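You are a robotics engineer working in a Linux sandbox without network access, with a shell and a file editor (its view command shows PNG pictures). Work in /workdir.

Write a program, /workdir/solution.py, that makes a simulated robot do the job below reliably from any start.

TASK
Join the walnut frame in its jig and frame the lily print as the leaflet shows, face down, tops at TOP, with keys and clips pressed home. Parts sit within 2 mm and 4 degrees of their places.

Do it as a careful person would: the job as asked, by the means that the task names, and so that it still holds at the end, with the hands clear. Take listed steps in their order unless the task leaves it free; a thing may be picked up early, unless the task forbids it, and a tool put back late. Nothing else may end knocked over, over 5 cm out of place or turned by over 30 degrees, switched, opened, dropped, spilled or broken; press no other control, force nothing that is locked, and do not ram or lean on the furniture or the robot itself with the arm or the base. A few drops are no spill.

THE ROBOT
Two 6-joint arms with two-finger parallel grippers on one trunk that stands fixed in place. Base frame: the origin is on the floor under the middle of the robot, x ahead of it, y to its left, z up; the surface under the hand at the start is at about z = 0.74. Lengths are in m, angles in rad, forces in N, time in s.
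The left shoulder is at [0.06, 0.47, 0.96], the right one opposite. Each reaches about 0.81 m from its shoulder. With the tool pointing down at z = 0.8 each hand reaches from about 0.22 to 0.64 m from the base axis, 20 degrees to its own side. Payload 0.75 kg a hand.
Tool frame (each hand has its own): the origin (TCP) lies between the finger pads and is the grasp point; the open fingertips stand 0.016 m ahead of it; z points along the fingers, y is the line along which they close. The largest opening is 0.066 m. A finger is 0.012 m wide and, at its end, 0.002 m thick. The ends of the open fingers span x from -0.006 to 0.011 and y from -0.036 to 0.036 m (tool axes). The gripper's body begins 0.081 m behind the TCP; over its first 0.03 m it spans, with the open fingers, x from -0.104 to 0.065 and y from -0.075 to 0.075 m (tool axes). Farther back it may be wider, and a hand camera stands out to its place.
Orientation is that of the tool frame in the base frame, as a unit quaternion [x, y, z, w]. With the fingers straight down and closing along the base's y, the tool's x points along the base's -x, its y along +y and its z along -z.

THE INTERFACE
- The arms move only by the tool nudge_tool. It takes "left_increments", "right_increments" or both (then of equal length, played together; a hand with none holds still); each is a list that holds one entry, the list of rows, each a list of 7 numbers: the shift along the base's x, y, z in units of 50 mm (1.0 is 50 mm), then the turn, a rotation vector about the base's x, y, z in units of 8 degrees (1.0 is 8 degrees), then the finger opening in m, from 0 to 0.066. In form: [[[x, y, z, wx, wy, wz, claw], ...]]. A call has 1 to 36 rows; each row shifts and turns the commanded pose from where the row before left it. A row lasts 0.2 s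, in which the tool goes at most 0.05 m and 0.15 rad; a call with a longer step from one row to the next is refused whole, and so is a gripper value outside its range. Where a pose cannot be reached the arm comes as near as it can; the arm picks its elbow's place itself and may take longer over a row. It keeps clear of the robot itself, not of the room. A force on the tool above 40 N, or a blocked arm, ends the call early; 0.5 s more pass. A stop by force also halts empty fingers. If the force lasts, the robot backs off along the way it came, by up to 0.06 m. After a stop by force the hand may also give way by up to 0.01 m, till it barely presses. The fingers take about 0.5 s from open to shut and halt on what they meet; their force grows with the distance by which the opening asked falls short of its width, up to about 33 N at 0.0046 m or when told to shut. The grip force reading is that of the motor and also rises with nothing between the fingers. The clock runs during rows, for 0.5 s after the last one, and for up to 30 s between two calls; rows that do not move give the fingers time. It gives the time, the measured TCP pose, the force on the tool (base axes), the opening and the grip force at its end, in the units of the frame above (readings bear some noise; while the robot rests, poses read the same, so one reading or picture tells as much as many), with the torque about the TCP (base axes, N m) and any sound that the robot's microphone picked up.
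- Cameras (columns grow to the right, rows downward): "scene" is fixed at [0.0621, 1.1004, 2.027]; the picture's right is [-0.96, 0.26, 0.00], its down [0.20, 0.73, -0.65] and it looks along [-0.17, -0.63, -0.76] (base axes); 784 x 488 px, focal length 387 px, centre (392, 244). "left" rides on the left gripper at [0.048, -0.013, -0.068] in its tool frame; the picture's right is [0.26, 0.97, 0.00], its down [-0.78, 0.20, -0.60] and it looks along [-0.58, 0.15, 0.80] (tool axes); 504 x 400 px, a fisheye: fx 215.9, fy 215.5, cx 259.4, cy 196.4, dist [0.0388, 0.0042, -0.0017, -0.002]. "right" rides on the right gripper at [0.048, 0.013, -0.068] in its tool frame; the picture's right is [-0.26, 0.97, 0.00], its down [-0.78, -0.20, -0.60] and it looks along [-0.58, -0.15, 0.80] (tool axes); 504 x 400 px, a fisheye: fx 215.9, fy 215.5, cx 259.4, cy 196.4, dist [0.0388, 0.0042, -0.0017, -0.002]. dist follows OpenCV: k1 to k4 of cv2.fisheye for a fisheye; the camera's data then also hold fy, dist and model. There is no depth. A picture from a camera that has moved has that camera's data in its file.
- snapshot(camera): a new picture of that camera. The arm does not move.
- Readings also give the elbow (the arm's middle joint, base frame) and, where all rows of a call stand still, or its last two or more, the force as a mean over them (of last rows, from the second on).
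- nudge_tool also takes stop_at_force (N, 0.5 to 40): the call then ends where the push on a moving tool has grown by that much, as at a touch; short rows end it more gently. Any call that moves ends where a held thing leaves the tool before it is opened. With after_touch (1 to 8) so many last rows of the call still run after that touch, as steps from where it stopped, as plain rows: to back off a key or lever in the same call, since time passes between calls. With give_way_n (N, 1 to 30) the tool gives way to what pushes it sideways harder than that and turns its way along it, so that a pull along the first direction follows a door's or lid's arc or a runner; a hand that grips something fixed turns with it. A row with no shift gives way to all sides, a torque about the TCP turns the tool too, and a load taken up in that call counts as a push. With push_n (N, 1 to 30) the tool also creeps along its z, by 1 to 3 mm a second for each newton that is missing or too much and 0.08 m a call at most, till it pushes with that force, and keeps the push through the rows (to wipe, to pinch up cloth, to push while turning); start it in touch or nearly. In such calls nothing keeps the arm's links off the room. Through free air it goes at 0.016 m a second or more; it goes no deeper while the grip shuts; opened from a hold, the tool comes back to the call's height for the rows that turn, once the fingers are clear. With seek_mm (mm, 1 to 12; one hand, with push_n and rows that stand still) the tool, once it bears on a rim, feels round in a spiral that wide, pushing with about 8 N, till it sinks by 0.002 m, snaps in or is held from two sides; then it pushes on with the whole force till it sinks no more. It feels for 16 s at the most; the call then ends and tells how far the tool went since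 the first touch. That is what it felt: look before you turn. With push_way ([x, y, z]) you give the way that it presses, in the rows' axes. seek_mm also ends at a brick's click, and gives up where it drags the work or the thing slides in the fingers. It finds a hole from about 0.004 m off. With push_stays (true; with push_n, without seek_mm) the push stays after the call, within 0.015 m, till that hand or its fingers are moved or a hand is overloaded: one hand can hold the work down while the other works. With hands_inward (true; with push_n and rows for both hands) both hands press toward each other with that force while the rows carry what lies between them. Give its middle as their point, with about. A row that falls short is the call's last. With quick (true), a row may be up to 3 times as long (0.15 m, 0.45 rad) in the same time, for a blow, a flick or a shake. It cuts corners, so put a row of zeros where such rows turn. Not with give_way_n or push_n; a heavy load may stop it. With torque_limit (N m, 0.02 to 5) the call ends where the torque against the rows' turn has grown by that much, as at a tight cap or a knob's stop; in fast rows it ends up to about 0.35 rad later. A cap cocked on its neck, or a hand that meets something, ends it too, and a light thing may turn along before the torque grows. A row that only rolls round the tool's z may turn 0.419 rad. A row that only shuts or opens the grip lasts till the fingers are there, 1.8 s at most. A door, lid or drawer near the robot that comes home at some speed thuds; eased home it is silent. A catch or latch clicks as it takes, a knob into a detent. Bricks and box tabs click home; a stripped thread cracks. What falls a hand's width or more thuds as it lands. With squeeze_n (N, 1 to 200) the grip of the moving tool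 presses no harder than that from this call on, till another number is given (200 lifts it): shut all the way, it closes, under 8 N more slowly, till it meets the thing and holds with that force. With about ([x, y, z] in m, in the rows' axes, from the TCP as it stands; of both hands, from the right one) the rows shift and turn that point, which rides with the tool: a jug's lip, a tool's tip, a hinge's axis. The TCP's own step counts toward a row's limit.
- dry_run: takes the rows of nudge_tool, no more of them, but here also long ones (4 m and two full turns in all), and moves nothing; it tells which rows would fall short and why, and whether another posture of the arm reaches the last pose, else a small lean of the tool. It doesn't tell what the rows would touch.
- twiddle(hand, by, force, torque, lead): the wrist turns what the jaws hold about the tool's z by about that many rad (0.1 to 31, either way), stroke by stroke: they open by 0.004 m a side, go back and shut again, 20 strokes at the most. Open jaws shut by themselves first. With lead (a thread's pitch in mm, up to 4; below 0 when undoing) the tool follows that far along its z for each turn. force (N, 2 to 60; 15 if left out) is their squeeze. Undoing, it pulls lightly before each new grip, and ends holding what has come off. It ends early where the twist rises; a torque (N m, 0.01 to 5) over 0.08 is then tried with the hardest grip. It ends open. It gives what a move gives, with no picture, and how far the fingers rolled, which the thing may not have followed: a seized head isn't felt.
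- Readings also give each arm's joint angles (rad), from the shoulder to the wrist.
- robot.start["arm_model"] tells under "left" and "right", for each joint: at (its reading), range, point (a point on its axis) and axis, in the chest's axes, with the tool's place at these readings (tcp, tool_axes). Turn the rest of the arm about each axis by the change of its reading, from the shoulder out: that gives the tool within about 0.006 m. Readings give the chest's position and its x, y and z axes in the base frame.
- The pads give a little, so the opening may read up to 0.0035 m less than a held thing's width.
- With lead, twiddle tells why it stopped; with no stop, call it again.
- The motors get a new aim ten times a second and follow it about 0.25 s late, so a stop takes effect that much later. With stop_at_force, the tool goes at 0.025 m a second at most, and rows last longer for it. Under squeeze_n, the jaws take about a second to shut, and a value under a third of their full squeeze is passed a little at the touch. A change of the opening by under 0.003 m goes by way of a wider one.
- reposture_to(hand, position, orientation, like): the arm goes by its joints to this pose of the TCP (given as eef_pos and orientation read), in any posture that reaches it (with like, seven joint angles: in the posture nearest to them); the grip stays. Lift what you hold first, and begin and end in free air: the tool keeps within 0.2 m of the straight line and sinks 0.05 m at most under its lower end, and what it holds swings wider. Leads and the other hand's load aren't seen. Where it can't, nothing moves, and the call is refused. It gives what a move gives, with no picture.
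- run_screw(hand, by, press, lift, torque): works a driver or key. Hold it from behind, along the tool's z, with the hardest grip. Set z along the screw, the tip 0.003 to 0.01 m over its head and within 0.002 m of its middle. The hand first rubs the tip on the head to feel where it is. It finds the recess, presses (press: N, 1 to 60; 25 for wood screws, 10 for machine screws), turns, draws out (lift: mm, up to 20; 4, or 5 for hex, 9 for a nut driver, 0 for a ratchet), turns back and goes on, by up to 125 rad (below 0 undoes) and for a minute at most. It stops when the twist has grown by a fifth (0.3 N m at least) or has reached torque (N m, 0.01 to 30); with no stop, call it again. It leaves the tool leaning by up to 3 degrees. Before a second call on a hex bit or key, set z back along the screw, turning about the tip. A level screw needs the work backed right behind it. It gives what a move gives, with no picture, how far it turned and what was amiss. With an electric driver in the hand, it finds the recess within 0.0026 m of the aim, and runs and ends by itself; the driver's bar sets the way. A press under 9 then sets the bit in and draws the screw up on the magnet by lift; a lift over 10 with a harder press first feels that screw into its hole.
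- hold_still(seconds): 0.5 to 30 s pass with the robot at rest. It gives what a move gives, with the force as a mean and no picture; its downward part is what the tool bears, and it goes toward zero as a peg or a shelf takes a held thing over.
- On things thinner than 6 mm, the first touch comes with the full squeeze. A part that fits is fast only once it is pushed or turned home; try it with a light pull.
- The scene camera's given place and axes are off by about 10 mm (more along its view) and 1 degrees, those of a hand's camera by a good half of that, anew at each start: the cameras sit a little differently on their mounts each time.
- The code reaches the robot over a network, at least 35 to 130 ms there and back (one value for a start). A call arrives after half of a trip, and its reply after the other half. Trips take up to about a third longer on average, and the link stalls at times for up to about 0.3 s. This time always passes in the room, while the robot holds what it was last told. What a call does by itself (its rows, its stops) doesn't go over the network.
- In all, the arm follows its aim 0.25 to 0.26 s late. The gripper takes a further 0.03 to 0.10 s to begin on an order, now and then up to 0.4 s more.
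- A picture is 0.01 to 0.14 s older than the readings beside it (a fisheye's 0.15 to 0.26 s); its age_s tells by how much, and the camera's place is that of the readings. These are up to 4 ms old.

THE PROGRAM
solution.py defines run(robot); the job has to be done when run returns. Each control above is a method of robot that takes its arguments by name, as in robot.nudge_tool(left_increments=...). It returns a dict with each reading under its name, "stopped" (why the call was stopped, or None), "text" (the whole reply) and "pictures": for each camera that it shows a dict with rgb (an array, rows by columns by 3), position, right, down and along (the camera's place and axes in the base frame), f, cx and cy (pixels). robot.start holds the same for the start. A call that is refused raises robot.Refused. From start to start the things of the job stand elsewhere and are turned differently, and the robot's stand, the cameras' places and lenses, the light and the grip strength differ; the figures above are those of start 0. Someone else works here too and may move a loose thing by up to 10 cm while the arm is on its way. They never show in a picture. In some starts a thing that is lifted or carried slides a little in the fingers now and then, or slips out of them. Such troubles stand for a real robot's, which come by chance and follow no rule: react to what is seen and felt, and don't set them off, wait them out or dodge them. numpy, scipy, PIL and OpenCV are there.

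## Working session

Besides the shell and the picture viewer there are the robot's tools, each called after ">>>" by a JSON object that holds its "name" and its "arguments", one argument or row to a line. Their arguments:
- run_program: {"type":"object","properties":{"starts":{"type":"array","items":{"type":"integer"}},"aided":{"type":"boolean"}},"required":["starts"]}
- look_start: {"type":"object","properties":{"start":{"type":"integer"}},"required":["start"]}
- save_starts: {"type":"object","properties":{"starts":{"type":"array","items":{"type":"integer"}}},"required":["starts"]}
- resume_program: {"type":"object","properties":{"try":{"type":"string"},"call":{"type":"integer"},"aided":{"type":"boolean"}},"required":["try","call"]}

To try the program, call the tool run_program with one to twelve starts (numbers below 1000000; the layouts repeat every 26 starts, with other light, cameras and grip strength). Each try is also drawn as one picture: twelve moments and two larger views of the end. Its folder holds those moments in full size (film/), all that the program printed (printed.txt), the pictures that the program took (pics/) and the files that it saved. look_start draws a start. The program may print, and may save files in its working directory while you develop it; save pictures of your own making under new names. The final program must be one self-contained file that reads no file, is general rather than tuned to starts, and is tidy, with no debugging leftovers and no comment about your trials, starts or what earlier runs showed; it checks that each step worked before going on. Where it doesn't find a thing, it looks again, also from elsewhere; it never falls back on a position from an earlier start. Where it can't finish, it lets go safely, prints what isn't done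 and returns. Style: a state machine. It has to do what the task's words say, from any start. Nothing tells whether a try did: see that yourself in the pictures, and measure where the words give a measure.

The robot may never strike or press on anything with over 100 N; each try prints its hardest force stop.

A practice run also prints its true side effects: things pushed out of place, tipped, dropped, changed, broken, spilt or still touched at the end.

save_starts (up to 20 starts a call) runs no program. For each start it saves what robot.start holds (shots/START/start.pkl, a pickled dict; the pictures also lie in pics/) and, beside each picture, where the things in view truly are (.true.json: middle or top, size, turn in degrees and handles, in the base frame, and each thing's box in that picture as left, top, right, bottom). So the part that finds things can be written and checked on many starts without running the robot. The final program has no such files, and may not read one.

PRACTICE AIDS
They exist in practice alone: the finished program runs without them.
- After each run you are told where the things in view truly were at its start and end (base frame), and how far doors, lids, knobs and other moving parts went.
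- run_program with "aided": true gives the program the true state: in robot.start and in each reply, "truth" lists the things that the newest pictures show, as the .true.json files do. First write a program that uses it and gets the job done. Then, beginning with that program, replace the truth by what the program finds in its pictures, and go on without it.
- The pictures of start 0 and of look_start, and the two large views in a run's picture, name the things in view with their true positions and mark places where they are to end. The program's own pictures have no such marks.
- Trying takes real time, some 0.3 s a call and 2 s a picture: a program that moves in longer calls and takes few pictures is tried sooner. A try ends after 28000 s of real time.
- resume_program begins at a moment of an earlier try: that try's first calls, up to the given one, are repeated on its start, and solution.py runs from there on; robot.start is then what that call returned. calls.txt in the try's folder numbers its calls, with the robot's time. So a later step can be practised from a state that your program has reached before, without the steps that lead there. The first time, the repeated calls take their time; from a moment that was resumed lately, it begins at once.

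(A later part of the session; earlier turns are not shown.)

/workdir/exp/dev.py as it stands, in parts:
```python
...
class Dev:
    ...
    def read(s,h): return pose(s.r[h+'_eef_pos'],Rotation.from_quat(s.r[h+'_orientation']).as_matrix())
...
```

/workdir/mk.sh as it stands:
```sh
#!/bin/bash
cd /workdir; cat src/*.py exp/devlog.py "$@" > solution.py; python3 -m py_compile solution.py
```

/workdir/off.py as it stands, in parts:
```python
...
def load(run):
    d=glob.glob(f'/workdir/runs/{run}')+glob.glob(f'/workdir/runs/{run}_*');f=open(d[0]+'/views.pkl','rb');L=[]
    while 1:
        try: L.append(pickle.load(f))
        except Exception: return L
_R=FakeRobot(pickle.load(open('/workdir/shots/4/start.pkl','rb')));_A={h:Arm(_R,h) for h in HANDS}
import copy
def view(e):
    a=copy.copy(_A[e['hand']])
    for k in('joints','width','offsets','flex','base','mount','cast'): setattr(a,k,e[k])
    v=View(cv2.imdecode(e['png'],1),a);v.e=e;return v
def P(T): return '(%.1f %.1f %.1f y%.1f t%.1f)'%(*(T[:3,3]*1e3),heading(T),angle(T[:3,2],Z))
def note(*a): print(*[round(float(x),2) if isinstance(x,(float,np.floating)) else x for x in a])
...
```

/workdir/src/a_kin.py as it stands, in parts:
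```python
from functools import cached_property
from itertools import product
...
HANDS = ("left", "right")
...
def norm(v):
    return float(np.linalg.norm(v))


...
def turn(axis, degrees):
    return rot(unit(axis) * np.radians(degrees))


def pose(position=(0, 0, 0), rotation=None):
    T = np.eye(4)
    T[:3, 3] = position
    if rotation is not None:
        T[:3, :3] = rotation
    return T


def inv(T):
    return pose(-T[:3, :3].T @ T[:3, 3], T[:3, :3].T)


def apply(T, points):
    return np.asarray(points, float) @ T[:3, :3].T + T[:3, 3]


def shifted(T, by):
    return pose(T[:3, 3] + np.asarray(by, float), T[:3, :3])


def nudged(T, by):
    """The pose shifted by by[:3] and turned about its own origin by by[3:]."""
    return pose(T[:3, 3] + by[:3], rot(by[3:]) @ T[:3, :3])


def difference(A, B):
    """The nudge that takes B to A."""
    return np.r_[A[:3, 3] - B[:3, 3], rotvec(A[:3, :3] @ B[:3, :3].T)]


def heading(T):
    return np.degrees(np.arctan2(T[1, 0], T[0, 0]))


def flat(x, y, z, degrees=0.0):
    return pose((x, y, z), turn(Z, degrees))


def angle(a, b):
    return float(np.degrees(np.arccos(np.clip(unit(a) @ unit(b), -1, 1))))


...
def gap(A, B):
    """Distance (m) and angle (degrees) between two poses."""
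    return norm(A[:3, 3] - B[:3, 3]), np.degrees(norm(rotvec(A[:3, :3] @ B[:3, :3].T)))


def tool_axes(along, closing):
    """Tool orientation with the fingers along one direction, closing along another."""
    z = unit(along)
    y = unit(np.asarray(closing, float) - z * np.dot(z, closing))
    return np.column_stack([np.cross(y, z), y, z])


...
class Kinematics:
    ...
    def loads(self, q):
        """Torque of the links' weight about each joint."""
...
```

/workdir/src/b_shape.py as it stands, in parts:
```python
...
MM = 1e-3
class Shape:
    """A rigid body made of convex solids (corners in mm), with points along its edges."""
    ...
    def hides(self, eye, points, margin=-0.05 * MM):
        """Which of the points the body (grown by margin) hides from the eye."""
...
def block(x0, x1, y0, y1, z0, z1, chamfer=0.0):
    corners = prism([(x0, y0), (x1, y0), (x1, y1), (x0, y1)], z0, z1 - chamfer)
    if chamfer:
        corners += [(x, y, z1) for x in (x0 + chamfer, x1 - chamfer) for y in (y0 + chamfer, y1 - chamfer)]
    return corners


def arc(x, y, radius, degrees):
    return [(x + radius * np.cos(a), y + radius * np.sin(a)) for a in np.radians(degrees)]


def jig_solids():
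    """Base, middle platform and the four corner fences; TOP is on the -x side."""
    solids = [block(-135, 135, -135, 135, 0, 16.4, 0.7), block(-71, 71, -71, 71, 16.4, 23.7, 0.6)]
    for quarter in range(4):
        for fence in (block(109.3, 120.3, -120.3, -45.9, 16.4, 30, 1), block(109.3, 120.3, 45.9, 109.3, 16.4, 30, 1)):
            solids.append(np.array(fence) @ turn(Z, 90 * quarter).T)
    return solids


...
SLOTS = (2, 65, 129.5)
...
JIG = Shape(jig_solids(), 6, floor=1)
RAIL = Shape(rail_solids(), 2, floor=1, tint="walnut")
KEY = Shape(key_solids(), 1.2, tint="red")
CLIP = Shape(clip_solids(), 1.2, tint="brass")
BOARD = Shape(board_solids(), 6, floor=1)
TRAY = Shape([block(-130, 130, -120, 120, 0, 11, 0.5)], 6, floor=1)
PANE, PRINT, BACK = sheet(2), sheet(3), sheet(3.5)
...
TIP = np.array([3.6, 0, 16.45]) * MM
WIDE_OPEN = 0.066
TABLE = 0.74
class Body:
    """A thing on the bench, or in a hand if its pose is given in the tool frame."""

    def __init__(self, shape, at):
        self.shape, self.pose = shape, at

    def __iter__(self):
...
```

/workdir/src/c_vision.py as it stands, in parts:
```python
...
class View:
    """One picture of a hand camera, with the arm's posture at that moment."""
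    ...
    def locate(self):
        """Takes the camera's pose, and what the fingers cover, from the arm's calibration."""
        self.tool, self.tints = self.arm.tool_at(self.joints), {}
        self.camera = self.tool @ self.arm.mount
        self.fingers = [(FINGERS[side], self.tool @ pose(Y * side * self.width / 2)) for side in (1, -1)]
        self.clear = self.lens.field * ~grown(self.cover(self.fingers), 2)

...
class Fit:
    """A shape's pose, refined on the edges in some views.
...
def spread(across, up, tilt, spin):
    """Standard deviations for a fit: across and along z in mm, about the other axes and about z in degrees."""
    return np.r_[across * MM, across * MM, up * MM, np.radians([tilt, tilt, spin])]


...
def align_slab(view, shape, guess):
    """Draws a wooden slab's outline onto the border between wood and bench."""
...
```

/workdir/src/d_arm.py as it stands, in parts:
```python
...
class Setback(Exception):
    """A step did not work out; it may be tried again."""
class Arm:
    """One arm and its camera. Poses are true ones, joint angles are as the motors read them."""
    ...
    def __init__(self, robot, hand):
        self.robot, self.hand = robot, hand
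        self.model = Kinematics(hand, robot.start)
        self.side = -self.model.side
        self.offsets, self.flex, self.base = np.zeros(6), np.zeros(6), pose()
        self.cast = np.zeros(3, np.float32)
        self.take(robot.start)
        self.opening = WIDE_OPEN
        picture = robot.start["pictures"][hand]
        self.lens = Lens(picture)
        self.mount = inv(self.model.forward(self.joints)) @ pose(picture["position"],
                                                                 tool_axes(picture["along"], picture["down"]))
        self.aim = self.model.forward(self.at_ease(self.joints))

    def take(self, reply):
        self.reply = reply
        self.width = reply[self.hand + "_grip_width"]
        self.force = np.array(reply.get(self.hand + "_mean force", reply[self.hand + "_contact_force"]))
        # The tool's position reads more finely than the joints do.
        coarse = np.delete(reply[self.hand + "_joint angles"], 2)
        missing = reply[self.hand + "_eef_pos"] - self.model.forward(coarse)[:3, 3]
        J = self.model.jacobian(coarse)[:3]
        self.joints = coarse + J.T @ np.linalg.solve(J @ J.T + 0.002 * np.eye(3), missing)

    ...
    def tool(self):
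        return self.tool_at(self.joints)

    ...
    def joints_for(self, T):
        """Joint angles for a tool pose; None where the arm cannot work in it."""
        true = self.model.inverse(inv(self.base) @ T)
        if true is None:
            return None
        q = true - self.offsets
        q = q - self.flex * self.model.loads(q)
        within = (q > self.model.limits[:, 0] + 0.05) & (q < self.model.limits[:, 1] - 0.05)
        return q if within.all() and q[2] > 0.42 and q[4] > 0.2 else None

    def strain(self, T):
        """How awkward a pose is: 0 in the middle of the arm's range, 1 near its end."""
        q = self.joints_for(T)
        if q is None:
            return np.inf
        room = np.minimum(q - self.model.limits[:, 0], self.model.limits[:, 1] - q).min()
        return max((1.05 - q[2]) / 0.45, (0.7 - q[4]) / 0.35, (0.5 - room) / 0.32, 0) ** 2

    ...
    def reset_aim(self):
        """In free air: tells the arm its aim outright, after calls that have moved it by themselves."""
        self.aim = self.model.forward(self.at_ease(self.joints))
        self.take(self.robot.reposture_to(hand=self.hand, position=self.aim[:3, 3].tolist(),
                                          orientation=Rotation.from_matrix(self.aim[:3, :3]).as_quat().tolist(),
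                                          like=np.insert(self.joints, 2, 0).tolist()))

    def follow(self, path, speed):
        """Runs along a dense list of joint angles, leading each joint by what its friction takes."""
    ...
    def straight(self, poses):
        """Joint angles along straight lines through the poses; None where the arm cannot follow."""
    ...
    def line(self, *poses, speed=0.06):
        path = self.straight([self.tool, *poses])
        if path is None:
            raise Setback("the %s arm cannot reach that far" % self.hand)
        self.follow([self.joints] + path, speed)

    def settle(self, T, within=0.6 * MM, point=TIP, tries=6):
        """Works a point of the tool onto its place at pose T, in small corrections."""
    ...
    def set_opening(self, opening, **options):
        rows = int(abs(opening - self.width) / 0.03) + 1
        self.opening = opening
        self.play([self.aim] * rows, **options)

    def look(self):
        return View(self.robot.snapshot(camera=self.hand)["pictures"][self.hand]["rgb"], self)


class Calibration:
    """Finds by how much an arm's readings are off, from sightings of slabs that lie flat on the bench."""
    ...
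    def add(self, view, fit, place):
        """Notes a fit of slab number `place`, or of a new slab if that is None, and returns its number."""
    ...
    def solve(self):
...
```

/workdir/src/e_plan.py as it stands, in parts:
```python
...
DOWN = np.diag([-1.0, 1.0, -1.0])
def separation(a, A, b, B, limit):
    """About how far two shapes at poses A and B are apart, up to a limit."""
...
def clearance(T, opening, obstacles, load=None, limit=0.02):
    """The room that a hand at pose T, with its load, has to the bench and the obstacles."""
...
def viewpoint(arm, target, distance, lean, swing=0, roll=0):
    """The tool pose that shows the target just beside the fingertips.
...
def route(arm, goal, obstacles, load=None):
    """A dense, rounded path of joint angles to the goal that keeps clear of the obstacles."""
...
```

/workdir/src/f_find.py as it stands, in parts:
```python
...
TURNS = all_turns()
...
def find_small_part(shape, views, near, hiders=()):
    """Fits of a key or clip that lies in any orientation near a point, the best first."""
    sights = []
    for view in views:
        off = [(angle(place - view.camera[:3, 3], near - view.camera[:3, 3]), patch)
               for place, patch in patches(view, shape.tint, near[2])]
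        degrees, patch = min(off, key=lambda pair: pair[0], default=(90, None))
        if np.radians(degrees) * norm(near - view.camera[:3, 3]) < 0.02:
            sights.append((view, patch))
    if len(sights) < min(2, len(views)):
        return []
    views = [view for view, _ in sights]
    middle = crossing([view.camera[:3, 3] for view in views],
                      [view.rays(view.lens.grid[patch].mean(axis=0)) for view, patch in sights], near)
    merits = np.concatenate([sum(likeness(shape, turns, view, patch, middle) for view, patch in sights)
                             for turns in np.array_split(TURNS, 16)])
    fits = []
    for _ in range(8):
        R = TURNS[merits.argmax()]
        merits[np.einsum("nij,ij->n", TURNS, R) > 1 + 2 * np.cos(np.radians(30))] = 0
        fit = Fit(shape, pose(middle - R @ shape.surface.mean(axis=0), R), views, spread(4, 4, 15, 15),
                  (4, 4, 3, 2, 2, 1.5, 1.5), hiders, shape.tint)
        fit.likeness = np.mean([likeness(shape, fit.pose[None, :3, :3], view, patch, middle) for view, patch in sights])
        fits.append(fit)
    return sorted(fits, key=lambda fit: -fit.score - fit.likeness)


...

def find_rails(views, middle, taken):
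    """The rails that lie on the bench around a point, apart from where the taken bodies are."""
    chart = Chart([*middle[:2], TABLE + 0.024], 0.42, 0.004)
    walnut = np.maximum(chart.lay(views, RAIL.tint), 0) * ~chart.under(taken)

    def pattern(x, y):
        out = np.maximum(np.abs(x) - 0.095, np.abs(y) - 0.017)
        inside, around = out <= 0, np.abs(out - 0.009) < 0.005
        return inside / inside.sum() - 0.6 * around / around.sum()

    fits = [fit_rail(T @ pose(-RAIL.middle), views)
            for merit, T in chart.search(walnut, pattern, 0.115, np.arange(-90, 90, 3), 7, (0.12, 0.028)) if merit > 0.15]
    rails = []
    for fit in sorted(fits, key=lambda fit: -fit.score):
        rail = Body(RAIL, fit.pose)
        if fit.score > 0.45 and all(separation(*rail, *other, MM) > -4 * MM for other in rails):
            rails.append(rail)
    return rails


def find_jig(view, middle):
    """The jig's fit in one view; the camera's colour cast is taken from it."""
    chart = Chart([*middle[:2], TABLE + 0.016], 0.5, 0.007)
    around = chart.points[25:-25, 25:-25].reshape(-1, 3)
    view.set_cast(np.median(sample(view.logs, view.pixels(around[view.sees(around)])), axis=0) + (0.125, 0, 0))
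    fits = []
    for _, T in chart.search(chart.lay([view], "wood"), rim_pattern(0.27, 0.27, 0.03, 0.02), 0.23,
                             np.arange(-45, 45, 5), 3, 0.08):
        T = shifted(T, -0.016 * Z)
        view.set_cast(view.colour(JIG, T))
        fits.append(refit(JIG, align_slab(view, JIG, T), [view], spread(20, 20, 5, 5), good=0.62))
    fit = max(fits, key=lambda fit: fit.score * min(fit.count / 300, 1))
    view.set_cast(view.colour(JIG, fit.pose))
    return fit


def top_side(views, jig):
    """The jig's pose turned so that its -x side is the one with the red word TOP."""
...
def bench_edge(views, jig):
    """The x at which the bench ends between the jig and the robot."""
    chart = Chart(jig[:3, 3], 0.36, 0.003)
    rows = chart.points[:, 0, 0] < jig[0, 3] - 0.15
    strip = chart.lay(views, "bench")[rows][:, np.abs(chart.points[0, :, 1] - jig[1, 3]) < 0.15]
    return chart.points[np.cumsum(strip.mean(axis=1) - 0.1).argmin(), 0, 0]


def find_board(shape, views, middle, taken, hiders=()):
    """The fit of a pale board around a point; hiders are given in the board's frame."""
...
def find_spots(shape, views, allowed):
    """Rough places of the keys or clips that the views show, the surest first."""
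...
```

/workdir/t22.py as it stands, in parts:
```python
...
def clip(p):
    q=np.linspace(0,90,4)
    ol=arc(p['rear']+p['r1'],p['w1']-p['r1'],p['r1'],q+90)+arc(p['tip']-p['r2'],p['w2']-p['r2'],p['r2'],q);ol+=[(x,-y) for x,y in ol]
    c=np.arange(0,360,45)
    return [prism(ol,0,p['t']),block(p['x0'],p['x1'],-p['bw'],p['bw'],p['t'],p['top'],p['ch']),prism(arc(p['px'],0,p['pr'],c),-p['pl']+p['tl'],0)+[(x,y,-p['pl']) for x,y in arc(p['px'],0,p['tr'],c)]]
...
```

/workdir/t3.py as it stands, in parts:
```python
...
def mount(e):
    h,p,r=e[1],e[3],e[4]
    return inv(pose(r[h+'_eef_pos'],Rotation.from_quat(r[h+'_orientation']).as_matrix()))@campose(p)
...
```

```bash
cd /workdir && python3 - <<'E'
s=open('/workdir/src/b_shape.py').read()
s=s.replace('block(-135, 135, -135, 135, 0, 16.4, 0.7), block(-71, 71, -71, 71, 16.4, 23.7, 0.6)','block(-135, 135, -135, 135, 0, 16, 1), block(-70.5, 70.5, -70.5, 70.5, 16, 23.3, 0.5)')
s=s.replace('(block(109.3, 120.3, -120.3, -45.9, 16.4, 30, 1), block(109.3, 120.3, 45.9, 109.3, 16.4, 30, 1))','(block(109, 121, -121, -46.5, 16, 30, 2.6), block(109, 121, 46.5, 121, 16, 30, 2.6))')
s=s.replace('''    def __init__(self, shape, at):
        self.shape, self.pose = shape, at
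''','''    def __init__(self, shape, at):
        self.shape, self.pose = shape, at
''')
open('/workdir/src/b_shape.py','w').write(s)
s=open('/workdir/src/a_kin.py').read()
s=s.replace('from functools','from collections import Counter, namedtuple\nfrom functools')
open('/workdir/src/a_kin.py','w').write(s)
s=open('/workdir/src/d_arm.py').read()
s=s.replace('q[4] > 0.2 else','q[4] > 0.3 else')
s=s.replace('(0.7 - q[4]) / 0.35','(0.8 - q[4]) / 0.35')
open('/workdir/src/d_arm.py','w').write(s)
s=open('/workdir/src/f_find.py').read()
s=s.replace('for _ in range(8):\n        R = TURNS','for _ in range(12):\n        R = TURNS')
open('/workdir/src/f_find.py','w').write(s)
E
cat >> src/e_plan.py <<'E'


Grasp = namedtuple("Grasp", "tool width")                    # the tool's pose in the part's frame
Move = namedtuple("Move", "cost arm grasp opening target")


def pinches(closing, width, tilts, tip, straight=-Z):
    """Grasps that close along one of a part's axes; tip gives the fingertips' place (mm) for the tool's axes."""
    turns = [turn(closing, tilt) @ tool_axes(straight, sign * closing) for sign in (1, -1) for tilt in tilts]
    return [Grasp(pose(np.multiply(tip(R), MM) - R @ TIP, R), width * MM) for R in turns]


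def tip_above(height, x=0.0):
    """Puts the fingertips' lowest corner at a height."""
    return lambda R: (x, 0, height + 4.85 * abs(R[2, 0]))


FITTING_GRASPS = {
    RAIL: pinches(Y, 34, range(-42, 43, 6), lambda R: (0, 0, 10.5)),
    KEY: pinches(X, 18, range(-36, 37, 6), tip_above(0.5)),
    CLIP: pinches(Y, 7.4, range(-30, 31, 6), tip_above(4, 0.8)) + pinches(X, 13.1, range(-54, 55, 6), tip_above(3.2, 0.8)),
}
TURNING_GRASPS = {
    RAIL: FITTING_GRASPS[RAIL],
    KEY: (pinches(X, 18, range(0, 360, 9), lambda R: -R[:, 2])
          + pinches(Z, 16, range(0, 360, 9), lambda R: R[:, 2], straight=X)),
    CLIP: FITTING_GRASPS[CLIP] + pinches(X, 30.7, range(90, 271, 9), lambda R: (8.45, 0, 1) + 3 * R[:, 2]),
}


def backed(T, distance):
    return shifted(T, -distance * T[:3, 2])


def effort(arm, T):
    """How awkward it is to work at a pose: infinite out of reach."""
    return arm.strain(T) + (angle(T[:3, 2], -Z) / 40) ** 2 if T[2, 2] < -0.45 else np.inf


def pickups(arms, part, grasps, obstacles):
    """The ways to take hold of a part, as moves that lack a target."""
    for arm, grasp in product(arms, grasps):
        T = part.pose @ grasp.tool
        cost = effort(arm, T)
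        if cost < np.inf and arm.straight([backed(T, 0.035), T, shifted(T, 0.04 * Z)]):
            room, opening = -1, 0
            for play in np.array([8, 5, 3, 2]) * MM:
                if room < play:
                    here = min(clearance(backed(T, back), grasp.width + 2 * play, obstacles, limit=play) for back in (0, 0.015))
                    room, opening = max((room, opening), (round(here, 4), grasp.width + 2 * play))
            room = min(room, clearance(T, grasp.width, obstacles, limit=8 * MM)) if room > 0 else room
            if room > 0.3 * MM:
                yield Move(cost + 2 * MM / room, arm, grasp, opening, None)


def moves(pickups, targets, obstacles):
    """The ways to bring a part to one of the targets, the easiest first."""
    options = [move._replace(cost=move.cost + target.cost + 1.5 * effort(move.arm, target.pose @ move.grasp.tool), target=target)
               for move in pickups for target in targets]
    for move in sorted((move for move in options if move.cost < np.inf), key=lambda move: move.cost):
        T = move.target.pose @ move.grasp.tool
        if (clearance(T, move.grasp.width + 6 * MM, obstacles, limit=MM) > 0.3 * MM
                and move.arm.straight([shifted(T, 0.05 * Z), T, backed(T, 0.03)])):
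            yield move
E
cat > src/g_bench.py <<'E'


# --------------------------------------------------------------- the bench

def around(shape, T):
    return [Body(shape, flat(0, 0, 0, -90 * quarter) @ T) for quarter in range(4)]


# Where the parts belong, in the jig's frame. Key n joins rails n and n + 1; clip n sits in rail n.
RAIL_SEATS = around(RAIL, flat(-90.5 * MM, 0, 16 * MM, -90))
KEY_SEATS = around(KEY, flat(-91.5 * MM, 91.5 * MM, 32 * MM, 45))
SHEET_SEATS = [Body(shape, pose(Z * height * MM)) for shape, height in ((PANE, 32.2), (PRINT, 34.7), (BACK, 38))]
CLIP_SEATS = around(CLIP, flat(-94 * MM, 0, 40 * MM))
RACKED = [(seat.shape, pose((slot * MM, 0, 90.5 * MM), turn(Y, 90))) for seat, slot in zip(SHEET_SEATS, SLOTS)]

TRUNK = Shape([block(-200, 175, -650, 650, 600, 885), block(-60, 40, -50, 50, 885, 1500),
               block(-60, 170, 380, 560, 885, 1000), block(-60, 170, -560, -380, 885, 1000)], 60)
UNEXPLORED = Shape([block(200, 900, -700, 700, 0, 185)], 60)
LEAFLET_ZONE = Shape([block(225, 600, -270, 270, 0, 280)], 40)
WALL = Shape([block(-300, 600, -900, -605, 0, 800)], 60)
HAND = Shape([block(-106, 67, -77, 77, -260, 17)], 20)
FLOOR = Shape([block(-900, 0, -900, 900, -740, -739)], 900)

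Target = namedtuple("Target", "pose seat cost")


class Bench:
    """What is known about the things on the bench, and the looking that keeps it up to date."""

    def __init__(self, robot):
        self.arms = self.left, self.right = [Arm(robot, hand) for hand in HANDS]
        self.first_views = {arm: [View(robot.start["pictures"][arm.hand]["rgb"], arm)] for arm in self.arms}
        self.fixtures = [Body(TRUNK, pose())]
        self.unexplored = [Body(UNEXPLORED, pose(Z * TABLE))]
        self.jig = self.home = self.edge = None
        self.boards, self.loose, self.fitted = {}, [], {}
        self.loads = dict.fromkeys(self.arms)

    def frame(self, but=()):
        """The parts that are fitted so far."""
        return [Body(seat.shape, self.jig.pose @ at) for seat, at in self.fitted.items() if seat not in but]

    def things(self, but=None):
        jig = [self.jig, *self.frame()] if self.jig else []
        return [body for body in jig + [*self.boards.values(), *self.loose, *self.fixtures, *self.unexplored]
                if body is not but]

    def other(self, arm):
        return self.left if arm is self.right else self.right

    # Getting about

    def travel(self, arm, T):
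        other = self.other(arm)
        hand = [Body(HAND, other.tool)]
        if self.loads[other]:
            hand.append(Body(self.loads[other].shape, other.tool @ self.loads[other].pose))
        path = route(arm, T, self.things() + hand, self.loads[arm])
        if path is not None:
            arm.follow(path, 0.15 if self.loads[arm] else 0.22)
        return path is not None

    def park(self, arm):
        T = pose((0.3, 0.44 * arm.side, TABLE + 0.27), DOWN)
        if gap(arm.tool, T)[0] > 0.06 and not self.travel(arm, T):
            raise Setback("the %s arm finds no way back" % arm.hand)

    def go(self, arm, T):
        self.park(self.other(arm))
        if not self.travel(arm, T):
            raise Setback("the %s arm finds no way" % arm.hand)

    def view(self, arm, target, distance, lean, swing=0, roll=0, but=None):
        """A picture of a point from about the wished viewpoint; None if the hand finds no place there."""
        self.park(self.other(arm))
        obstacles = self.things()
        screens = [body for body in self.things(but) if body.shape in (PRINT, BACK) and norm(body.middle - target) > 0.1]
        options = sorted(product((0, 1, 2, 4), (0, 1, -1, 2, -2, 3), (0, -1, 1, -2, 2)), key=norm)
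        for farther, steeper, aside in options:
            T = viewpoint(arm, target, distance + 0.015 * farther, lean + 8 * steeper, swing + 12 * aside, roll)
            eye = apply(T, arm.mount[:3, 3])
            if (arm.strain(T) < 1.3 and clearance(T, arm.opening, obstacles, self.loads[arm]) > 0.012
                    and not (but and any(shape.hides(apply(inv(at), eye), apply(inv(at), [target])) for shape, at in screens))
                    and self.travel(arm, T)):
                return arm.look()
        return None

    def views(self, arm, target, wishes, but=None):
        views = [view for view in (self.view(arm, target, *wish, but=but) for wish in wishes) if view]
        if not views:
            raise Setback("the %s hand cannot get a look" % arm.hand)
        return views

    # Getting to know the place

    def calibrate(self, arm):
        """Finds the jig, and uses it as a gauge for the arm and its camera."""
        self.park(arm)
        self.first_views[arm].append(arm.look())
        middle, calibration, views = np.array([0.5, 0, TABLE]), None, []
        for swing, roll in ((0, -35), (0, 35), (20, 0), (-20, -70)):
            view = self.views(arm, middle, [(0.4, 25, swing * arm.side, roll * arm.side)])[0]
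            calibration = calibration or Calibration(arm, self.first_views[arm] + [view])
            view.locate()
            fit = find_jig(view, middle)
            if fit.score > 0.55:
                break
        else:
            raise Setback("the jig is not to be seen")
        calibration.add(view, fit, None)
        calibration.solve()
        jig = calibration.places[0]
        self.unexplored = [Body(Shape([block(-250, 250, -600, 150, 0, 55), block(-50, 250, 190, 600, 0, 185)], 60), jig),
                           Body(LEAFLET_ZONE, jig)]
        for wish in ((0.3, 35, 35, 80), (0.22, 30, 0, 110), (0.2, 55), (0.18, 30), (0.22, 30, 0, -110),
                     (0.3, 35, -35, -80), (0.36, 35)):
            view = self.view(arm, jig[:3, 3], *wish)
            if view:
                fit = max((refit(JIG, T, [view], spread(20, 20, 5, 5)) for T in (jig, align_slab(view, JIG, jig))),
                          key=lambda fit: fit.score)
                if fit.score > 0.5:
                    calibration.add(view, fit, 0)
                    calibration.solve()
                    jig = calibration.places[0]
                    views.append(view)
        if len(views) < 4:
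            raise Setback("the jig was not seen well enough")
        for view in views:
            view.locate()
        jig = top_side(views, jig)
        if self.jig:
            arm.base = self.jig.pose @ inv(jig) @ arm.base
        else:
            self.jig, self.home, self.edge = Body(JIG, jig), jig, bench_edge(views, jig)
            self.fixtures += [Body(zone, pose(jig[:3, 3])) for zone in (LEAFLET_ZONE, WALL)]

    def off_limits(self):
        return [self.jig, Body(FLOOR, pose(X * (self.edge + 0.005))), *self.fixtures]

    def replace(self, shape, found):
        self.loose = [body for body in self.loose if body.shape is not shape] + found

    def survey_rails(self):
        x, y = self.home[:2, 3]
        views = [self.view(self.right, np.array([x, y - aside, TABLE]), *wish) for aside, *wish in
                 ((0.24, 0.36, 15, -20), (0.43, 0.36, 15), (0.44, 0.28, 10, 0, 90), (0.24, 0.28, 15, 0, 100))]
        views, middle = [view for view in views if view], np.array([x, y - 0.3])
        tray = find_board(TRAY, views, middle, self.off_limits())
        if tray.score > 0.45:
            self.boards[TRAY] = Body(TRAY, tray.pose)
        self.replace(RAIL, find_rails(views, middle, self.off_limits()))

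    def survey_rest(self):
        x, y = self.home[:2, 3]
        views = [self.view(self.left, np.array([x + ahead, y + aside, TABLE]), *wish) for ahead, aside, *wish in
                 ((0.04, 0.31, 0.34, 15, 0, 90), (-0.12, 0.22, 0.3, 10, 20), (-0.12, 0.4, 0.3, 10, 10),
                  (-0.1, 0.31, 0.24, 35, 20), (0.04, 0.31, 0.34, 15, 0, -90))]
        views = [view for view in views if view]
        board = find_board(BOARD, views, np.array([x, y + 0.3]), self.off_limits(), RACKED[1:])
        if board.score < 0.45:
            raise Setback("the sheet board is not to be seen")
        self.boards[BOARD] = Body(BOARD, board.pose)
        for shape, at in RACKED:
            self.replace(shape, [Body(shape, board.pose @ at)])
        for shape in (KEY, CLIP):
            spots = find_spots(shape, views, lambda p: self.edge < p[0] < x + 0.22 and abs(p[1] - y) < 0.6)
            self.replace(shape, [Body(shape, pose(spot - shape.middle)) for spot in spots[:4]])

    # Looking closely

    def study(self, arm, part):
        """Measures a loose part's pose with the camera of the arm that is to take it."""
        hiders = [body for body in self.things(part) if body.shape in (BOARD, JIG, RAIL)
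                  and separation(*body, *part, 0.03) < 0.03]
        if part.shape is RAIL:
            fit = fit_rail(part.pose, self.views(arm, part.middle, [(0.2, 20, -20, 20), (0.19, 15, 30, 40)], part))
            found = fit.score > 0.45
        else:
            views = self.views(arm, part.middle, [(0.115, 35, -25), (0.115, 35, 55), (0.115, 18, 15)], part)
            fits = find_small_part(part.shape, views, part.middle)
            fit, found = fits[0] if fits else None, bool(fits) and fits[0].score > 0.35
        if not found:
            self.loose.remove(part)
            raise Setback("a part is not where it was")
        part.pose = fit.pose

    def track_jig(self, views):
        """Measures the jig's pose, as the camera that took the views sees it from there."""
        load = self.loads[views[-1].arm]
        hiders = self.frame() + ([Body(load.shape, view.tool @ load.pose) for view in views] if load else [])
        guess = flat(*self.jig.pose[:2, 3], TABLE, heading(self.jig.pose))
        fit = refit(JIG, guess, views, spread(10, 3, 0.8, 4), hiders)
        if fit.score < 0.35:
            raise Setback("the jig is not where it was")
        self.jig.pose = fit.pose

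    def track_rails(self, views, seats, focus=None):
        """Measures where rails lie in the jig, above all near a point."""
        load = self.loads[views[-1].arm]
        carried = [Body(load.shape, view.tool @ load.pose) for view in views] if load else []
        stress = None if focus is None else lambda points: 1 / (1 + np.sum((points - focus) ** 2, axis=1) / 0.05 ** 2)
        for seat in seats:
            guess = self.jig.pose @ self.fitted[seat]
            fit = Fit(RAIL, guess, views, spread(3, 1, 0.5, 1.5), (5, 4, 3, 2, 1.5, 1.5), carried, RAIL.tint, stress=stress)
            self.fitted[seat] = inv(self.jig.pose) @ fit.pose

    def track_load(self, arm, view):
        """Measures how a part sits in the fingers."""
        load = self.loads[arm]
        freedom = np.r_[5 * MM, 0.5 * MM, 3 * MM, np.radians([4, 12, 2])]
        fit = refit(load.shape, view.tool @ load.pose, [view], freedom, axes=view.tool)
        if fit.score < 0.3:
            raise Setback("a part is not in the fingers as it should be")
        load.pose = inv(view.tool) @ fit.pose

    def place_of(self, seat):
        """A seat's pose on the bench; keys, clips and sheets go by the rails that hold them."""
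        if seat in KEY_SEATS:
            rails = [RAIL_SEATS[(KEY_SEATS.index(seat) + n) % 4] for n in (0, 1)]
        else:
            rails = [RAIL_SEATS[CLIP_SEATS.index(seat)]] if seat in CLIP_SEATS else RAIL_SEATS * (seat in SHEET_SEATS)
        offsets = [difference(self.fitted[rail] @ inv(rail.pose) @ seat.pose, seat.pose) for rail in rails]
        return self.jig.pose @ nudged(seat.pose, np.mean(offsets or [np.zeros(6)], axis=0))
E
cat > src/h_job.py <<'E'


# ----------------------------------------------------------------- the job

SEATS = {RAIL: RAIL_SEATS, KEY: KEY_SEATS, CLIP: CLIP_SEATS}

# The ways in which a part can rest on a level surface, each with the number of turns that set it upright.
RESTS = {
    RAIL: [(turn(X, 0), 0)],
    KEY: [(turn(X, 0), 0), (turn(X, 90), 1), (turn(X, -90), 1), (turn(X, 180), 2), (turn(Y, 90), 2), (turn(Y, -90), 2)],
    CLIP: [(turn(Y, 17), 0), (turn(X, 100), 1), (turn(X, -100), 1), (turn(X, 180), 2)],
}


class Job(Bench):
    """The handling of the parts."""

    def seat_targets(self, shape):
        seats = [seat for seat in SEATS[shape] if seat not in self.fitted]
        spins = (0, 180) if shape is KEY else (0,)
        return [Target(self.place_of(seat) @ flat(0, 0, 0, spin), seat, 0)
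                for seat in (seats[:1] if shape is RAIL else seats) for spin in spins]

    def rest_targets(self, part, turns_left):
        """Poses in the middle of the jig in which a part can be set down for a new hold."""
        height = 40 * MM if SHEET_SEATS[-1] in self.fitted else 23.3 * MM
        others = [body for body in self.frame(SHEET_SEATS) + self.loose if body is not part]
        spots = [(0, 0)] if part.shape is RAIL else [(0, 0)] + arc(0, 0, 0.035, (90, 180, 270))
        for (R, turns), spot, degrees in product(RESTS[part.shape], spots, range(0, 360, 15)):
            if turns == turns_left:
                T = pose(rotation=turn(Z, degrees) @ R) @ pose(-part.shape.middle)
                T = self.jig.pose @ shifted(T, (*spot, height - apply(T, part.shape.vertices)[:, 2].min()))
                if all(separation(part.shape, T, *body, 0.015) >= 0.015 for body in others):
                    yield Target(T, None, 5 * norm(spot))

    def plan(self, part):
        """The next move for a part: to its seat, or else to a rest from which it is nearer to that."""
        shape, obstacles, seats = part.shape, self.things(part), self.seat_targets(part.shape)

        def to_seat(body):
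            return next(moves(list(pickups(self.arms, body, FITTING_GRASPS[shape], obstacles)), seats, obstacles), None)

        direct = to_seat(part)
        if direct and direct.cost < 5:
            return direct
        turns = max(RESTS[shape], key=lambda rest: rest[0][2] @ part.pose[2, :3])[1]
        holds = list(pickups(self.arms, part, (TURNING_GRASPS if turns else FITTING_GRASPS)[shape], obstacles))
        options = [direct] if direct else []
        for turns_left in sorted({max(turns - 1, 0), turns}):
            tried = []
            for move in moves(holds, list(self.rest_targets(part, turns_left)), obstacles):
                if turns_left:
                    return direct or move
                if not any(gap(move.target.pose, T)[1] < 20 for T in tried):
                    tried.append(move.target.pose)
                    onward = to_seat(Body(shape, move.target.pose))
                    if onward:
                        options.append(move._replace(cost=0.5 * move.cost + onward.cost + 1))
            if options:
                return min(options, key=lambda move: move.cost)
        raise Setback("there is no way to take hold of a part")

    def pick(self, part, move):
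        arm, grasp = move.arm, move.grasp
        arm.opening = move.opening
        self.go(arm, backed(part.pose @ grasp.tool, 0.03))
        fit = refit(part.shape, part.pose, [arm.look()], spread(3, 0.7, 1.5, 2), good=0.4)
        if fit.score < 0.3 or gap(fit.pose, part.pose)[0] > 6 * MM:
            raise Setback("a part has been moved")
        part.pose = fit.pose
        T = part.pose @ grasp.tool
        arm.line(backed(T, 0.014))
        arm.settle(backed(T, 0.014), (move.opening - grasp.width) / 5)
        arm.line(T, speed=0.03)
        arm.settle(T, 0.8 * MM)
        arm.set_opening(0)
        self.loose.remove(part)
        self.loads[arm] = Body(part.shape, inv(arm.tool) @ part.pose)
        self.loads[arm].pose[1, 3] -= apply(self.loads[arm].pose, apply(grasp.tool, TIP))[1]
        if not -5 * MM < arm.width - grasp.width < 2 * MM:
            raise Setback("the fingers did not close on a part as expected")
        arm.line(shifted(arm.tool, 0.04 * Z))

    def let_go(self, arm, play=4 * MM):
        """Opens the fingers and draws them back; gives the part as it was left."""
        part = Body(self.loads[arm].shape, arm.tool @ self.loads[arm].pose)
        arm.set_opening(min(arm.width + 2 * play + 2 * MM, WIDE_OPEN))
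        self.loads[arm] = None
        arm.line(shifted(backed(arm.tool, 0.015), 0.015 * Z))
        return part

    def hover(self, arm, target, height):
        """Brings the load over a target and measures both; gives the tool pose that puts it there."""
        local = inv(self.place_of(target.seat) if target.seat else self.jig.pose) @ target.pose
        self.go(arm, shifted(target.pose, (height + 0.045) * Z) @ inv(self.loads[arm].pose))
        views = [arm.look()]
        self.track_load(arm, views[0])
        self.track_jig(views)

        def goal():
            return (self.place_of(target.seat) if target.seat else self.jig.pose) @ local @ inv(self.loads[arm].pose)

        arm.line(shifted(goal(), height * Z))
        views.append(arm.look())
        self.track_load(arm, views[1])
        self.track_jig(views)
        if target.seat in KEY_SEATS + CLIP_SEATS:
            focus = self.place_of(target.seat)[:3, 3]
            self.track_rails(views, [seat for seat in RAIL_SEATS if norm(self.place_of(seat)[:3, 3] - focus) < 0.11], focus)
        return goal()

    def set_down(self, arm, target):
        T = self.hover(arm, target, 0.025)
        arm.line(T, speed=0.03)
        arm.settle(T, MM)
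        self.loose.insert(0, self.let_go(arm))

    def lower_rail(self, arm, target):
        """Comes down outside the neighbours' mitres, closes up to them over the fences and sinks between these."""
        T = self.hover(arm, target, 0.035)
        outward = -self.place_of(target.seat)[:3, 1]
        for out, up in ((5, 19), (0.5, 18), (0.3, 0.5)):
            stop = shifted(T, (out * outward + up * Z) * MM)
            arm.line(stop, speed=0.03)
            arm.settle(stop, (0.5 + 0.3 * out) * MM)
        return T

    def seat_rail(self, arm, target):
        T = self.lower_rail(arm, target)
        pull = self.jig.pose[0, 3] - max(0.42, self.edge + 0.112)
        if not self.fitted and pull > 0.015:
            arm.line(shifted(T, 2 * MM * Z), shifted(T, 2 * MM * Z - pull * X), speed=0.04)
            self.jig.pose = shifted(self.jig.pose, -pull * X)
            arm.line(shifted(arm.tool, 2 * MM * X), shifted(arm.tool, 2 * MM * X + 0.04 * Z))
            self.lower_rail(arm, target._replace(pose=self.place_of(target.seat)))
        self.fitted[target.seat] = inv(self.jig.pose) @ self.let_go(arm).pose

    def plug(self, arm, target):
        """Sets a key or clip into its hole, feeling for it."""
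        shape = self.loads[arm].shape
        depth = 16 * MM if shape is KEY else 7 * MM
        T = shifted(self.hover(arm, target, depth + 0.014), (depth + 2.5 * MM) * Z)
        arm.line(T, speed=0.03)
        arm.settle(T, 0.4 * MM, apply(self.loads[arm].pose, Z * shape.low[2]))
        arm.play([arm.aim] * 10, push_n=10, seek_mm=3, push_way=[0, 0, -1])
        note('PLUG', difference(arm.tool, T)[:3] * 1e3)
        self.fitted[target.seat] = inv(self.jig.pose) @ self.let_go(arm).pose
        self.press(arm, target.seat)

    def press(self, arm, seat):
        """Presses a key or clip home with the shut fingertips."""
        arm.opening = 0
        arm.reset_aim()
        R = arm.tool[:3, :3]
        corner = TIP - X * np.clip(R[2, 0] / 0.1, -1, 1) * 4.85 * MM
        top = apply(self.place_of(seat), Z * seat.shape.high[2])
        T = pose(top - R @ corner, R)
        arm.play([arm.aim] * 2)
        proud = max(self.fitted[seat][2, 3] - seat.pose[2, 3], 0)
        arm.line(shifted(T, (proud + 3 * MM) * Z), speed=0.03)
        arm.settle(shifted(T, (proud + 3 * MM) * Z))
        arm.look()
        for force in (8, 15, 25):
            arm.play([arm.aim] * 8, push_n=force, push_way=[0, 0, -1])
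            note('PRESS', force, difference(arm.tool, T)[:3] * 1e3, arm.force)
        arm.line(shifted(T, 0.03 * Z))
        arm.reset_aim()
        self.fitted[seat] = inv(self.jig.pose) @ self.place_of(seat)

    def advance(self, shape):
        """Takes one loose part a step nearer to its seat."""
        part = next(body for body in self.loose if body.shape is shape)
        on_jig = norm(part.middle - self.jig.middle) < 0.1
        arm = self.plan(part).arm if on_jig else min(self.arms, key=lambda arm: norm(arm.model.shoulder - part.middle))
        for _ in range(2):
            arm.opening = WIDE_OPEN
            self.study(arm, part)
            move = self.plan(part)
            if move.arm is arm:
                break
            arm = move.arm
        self.pick(part, move)
        (self.set_down if not move.target.seat else self.seat_rail if shape is RAIL else self.plug)(arm, move.target)
E
cat > exp/devlog.py <<'E'


import pickle, time, traceback, sys, os, glob
np.set_printoptions(precision=2,suppress=True,linewidth=200)
LOG=open('log.txt','w');VIEWS=open('views.pkl','wb');FITS=open('fits.pkl','wb');STATE=dict(n=0,t=0,truth={},calls=0,f=0)
NAMES={globals()[n]:n for n in 'JIG RAIL KEY CLIP BOARD TRAY PANE PRINT BACK TRUNK LEAFLET_ZONE WALL UNEXPLORED'.split()}
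ALLSEATS=RAIL_SEATS+KEY_SEATS+SHEET_SEATS+CLIP_SEATS
def note(*a):
    print('%4.0f c%d v%d'%(STATE['t'],STATE['calls'],STATE['n']-1),*[round(float(x),2) if isinstance(x,(float,np.floating)) else x for x in a],file=LOG,flush=True)
def _look(s):
    r=s.robot.snapshot(camera=s.hand);rgb=r['pictures'][s.hand]['rgb'];STATE['truth']=r.get('truth');STATE['n']+=1;STATE['calls']+=1
    pickle.dump(dict(hand=s.hand,png=cv2.imencode('.png',rgb)[1],joints=s.joints,width=s.width,offsets=s.offsets,flex=s.flex,base=s.base,mount=s.mount,cast=s.cast,truth=r.get('truth'),t=STATE['t'],tag=sys._getframe(1).f_code.co_name,lens=(s.lens.focal,s.lens.centre,s.lens.terms)),VIEWS);VIEWS.flush()
    v=View(rgb,s);v.n=STATE['n']-1;return v
Arm.look=_look
_take=Arm.take
def _t(s,r):
    new=hasattr(s,'reply');_take(s,r);STATE['t']=r['time'];STATE['calls']+=new;x='; '.join(l for l in r['text'].split('\n') if l and not l.startswith(('left_','right_','chest','time:')) and 'joints allow a turn' not in l)
    if (x or r['stopped']) and new: note('TEXT',r['stopped'],x[:400])
Arm.take=_t
def P(T): return '(%.1f %.1f %.1f y%.1f t%.1f)'%(*(T[:3,3]*1e3),heading(T),angle(T[:3,2],Z))
def D(A,B):
    d=difference(A,B);return '[%.1f %.1f %.1f|%.1f %.1f %.1f]'%(*d[:3]*1e3,*np.degrees(d[3:]))
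def logfit(who,shape,guess,views,f,hiders=()):
    pickle.dump(dict(who=who,shape=NAMES.get(shape),guess=guess,views=[getattr(v,'n',-1) for v in views],pose=f.pose,score=f.score,hiders=[(NAMES.get(s),T) for s,T in hiders]),FITS);FITS.flush()
    if who not in('calibrate','find_jig','<genexpr>','find_rails'): note('  f%d'%STATE['f'],who,NAMES.get(shape),f.score,f.count,D(f.pose,guess))
    STATE['f']+=1
_refit=refit
def refit(shape,guess,views,fr,hiders=(),**k):
    f=_refit(shape,guess,views,fr,hiders,**k);logfit(sys._getframe(1).f_code.co_name,shape,guess,views,f,hiders);return f
_fsp=find_small_part
def find_small_part(shape,views,near,*a,**k):
    F=_fsp(shape,views,near,*a,**k)
    if F: logfit('small',shape,pose(near),views,F[0]);note('   ',P(F[0].pose),[(round(f.score,2),round(float(f.likeness),2),round(angle(f.pose[:3,2],F[0].pose[:3,2]))) for f in F[:4]])
    return F
_fr=fit_rail
def fit_rail(guess,views,*a,**k):
    f=_fr(guess,views,*a,**k);logfit(sys._getframe(1).f_code.co_name,RAIL,guess,views,f);return f
_fi=Fit.__init__
def _fit(s,shape,guess,views,sp,re,hiders=(),*a,**k):
    _fi(s,shape,guess,views,sp,re,hiders,*a,**k);w=sys._getframe(1).f_code.co_name
    if w.startswith(('track','check')): logfit(w,shape,guess,views,s,hiders)
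Fit.__init__=_fit
_settle=Arm.settle
def _s(s,T,within=.6*MM,point=TIP,**k):
    c=STATE['calls'];_settle(s,T,within,point,**k);e=(apply(s.tool,point)-apply(T,point))*1e3
    if norm(e)>within*1e3*1.3: note('  settle',STATE['calls']-c,e.round(1))
Arm.settle=_s
_plan=Job.plan
def _p(s,part,*a):
    t=time.process_time();m=_plan(s,part,*a)
    note('PLAN',NAMES[part.shape],P(part.pose),m.arm.hand,'cost',m.cost,'w %.0f/%.0f'%(m.grasp.width*1e3,m.opening*1e3),'lean %.0f>%.0f'%tuple(angle((T@m.grasp.tool)[:3,2],-Z) for T in(part.pose,m.target.pose)),'seat',ALLSEATS.index(m.target.seat) if m.target.seat else P(m.target.pose),'%.1fs'%(time.process_time()-t));return m
Job.plan=_p
_so=Arm.set_opening
def _o(s,o,**k):
    _so(s,o,**k)
    if o==0: note('  grip',s.width*1e3)
Arm.set_opening=_o
def save(job,name):
    B=lambda b:b and (NAMES[b.shape],b.pose)
    pickle.dump(dict(arms=[{k:getattr(a,k) for k in('offsets','flex','base','mount','cast','opening','aim','joints')} for a in job.arms],jig=job.jig.pose,home=job.home,edge=job.edge,fix=[B(b) for b in job.fixtures],boards=[B(b) for b in job.boards.values()],loose=[B(b) for b in job.loose],fitted={ALLSEATS.index(s):T for s,T in job.fitted.items()},loads=[B(job.loads[a]) for a in job.arms],t=STATE['t'],calls=STATE['calls'],start=STATE['start']),open('ck_%s.pkl'%name,'wb'));note('CHECKPOINT',name,STATE['calls'])
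def make(robot,cls):
    if robot.start['time']==0:
        STATE['start']=os.path.abspath('start.pkl');pickle.dump(robot.start,open('start.pkl','wb'));return cls(robot),False
    now=robot.start;C=[pickle.load(open(f,'rb')) for f in glob.glob('/workdir/runs/*_%s/ck_*.pkl'%os.getcwd().split('_')[-1])]
    c=min(C,key=lambda c:abs(c['t']-now['time'])*.01+sum(norm(a['joints']-np.delete(now[h+'_joint angles'],2)) for a,h in zip(c['arms'],HANDS)))
    class R:
        start=pickle.load(open(c['start'],'rb'))
        def __getattr__(s,k): return getattr(robot,k)
    job=cls(R());B=lambda b:b and Body(globals()[b[0]],b[1])
    for a,d,l in zip(job.arms,c['arms'],c['loads']): a.__dict__.update(d);a.take(now);job.loads[a]=B(l)
    job.jig=Body(JIG,c['jig']);job.home=c['home'];job.edge=c['edge'];job.fixtures=[B(b) for b in c['fix']];job.boards={B(b).shape:B(b) for b in c['boards']};job.loose=[B(b) for b in c['loose']];job.fitted={ALLSEATS[i]:T for i,T in c['fitted'].items()};job.unexplored=[]
    STATE.update(calls=c['calls'],start=c['start']);note('RESUMED',c['t'],now['time']);return job,True
E
cat > exp/e8.py <<'E'
def run(robot):
    job,res=make(robot,Job)
    def ck(n):
        a=job.left;a.play([a.aim]);save(job,n)
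    def check(arm):
        arm.opening=WIDE_OPEN
        V=job.views(arm,job.jig.pose[:3,3]+.03*Z,[(.22,15,0,20),(.2,30,0,-40)]);job.track_jig(V);job.track_rails(V,[s for s in RAIL_SEATS if s in job.fitted])
        note('RAILS',[D(job.fitted[s],s.pose) for s in RAIL_SEATS if s in job.fitted])
    try:
        if not res:
            for a in job.arms: a.reset_aim()
            for a in job.arms: job.calibrate(a)
            job.survey_rails();job.survey_rest();job.unexplored=[];ck('survey')
        for S in(RAIL,KEY):
            n=0
            while any(s not in job.fitted for s in SEATS[S]):
                try: job.advance(S)
                except Setback as e:
                    note('SETBACK',e);n+=1
                    if any(job.loads.values()) or n>3: raise
                    job.survey_rails() if S is RAIL else job.survey_rest()
            check(job.right);ck(NAMES[S])
    except Exception as e:
        note(traceback.format_exc()[-700:]);print(repr(e))
E
sed -i 's/^def view(e):/def view(e):/; s/    v=View(cv2.imdecode/    if "lens" in e: a.lens=copy.copy(a.lens);a.lens.focal,a.lens.centre,a.lens.terms=e["lens"]\n    v=View(cv2.imdecode/' off.py
./mk.sh exp/e8.py && python3 -c "
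import off" && head -c 600 runs/013_start2/calls.txt
```

```text
1 0.8 s reposture_to
2 3.5 s nudge_tool
3 3.5 s snapshot
4 4.4 s reposture_to
5 7.0 s nudge_tool
6 7.0 s snapshot
7 10.1 s nudge_tool
8 10.2 s snapshot
9 14.5 s nudge_tool
10 14.6 s snapshot
11 17.9 s nudge_tool
12 18.0 s snapshot
13 22.6 s nudge_tool
14 22.7 s snapshot
15 25.0 s nudge_tool
16 25.1 s snapshot
17 29.6 s nudge_tool
18 29.6 s snapshot
19 33.1 s nudge_tool
20 33.2 s snapshot
21 36.3 s nudge_tool
22 36.5 s snapshot
23 39.2 s nudge_tool
24 39.3 s snapshot
25 41.5 s nudge_tool
26 41.6 s snapshot
27 44.6 s nudge_tool
28 44.7 s snapshot
29 47.4 s nudge_tool
30 47.5 s snapshot
31 51.9 s
```

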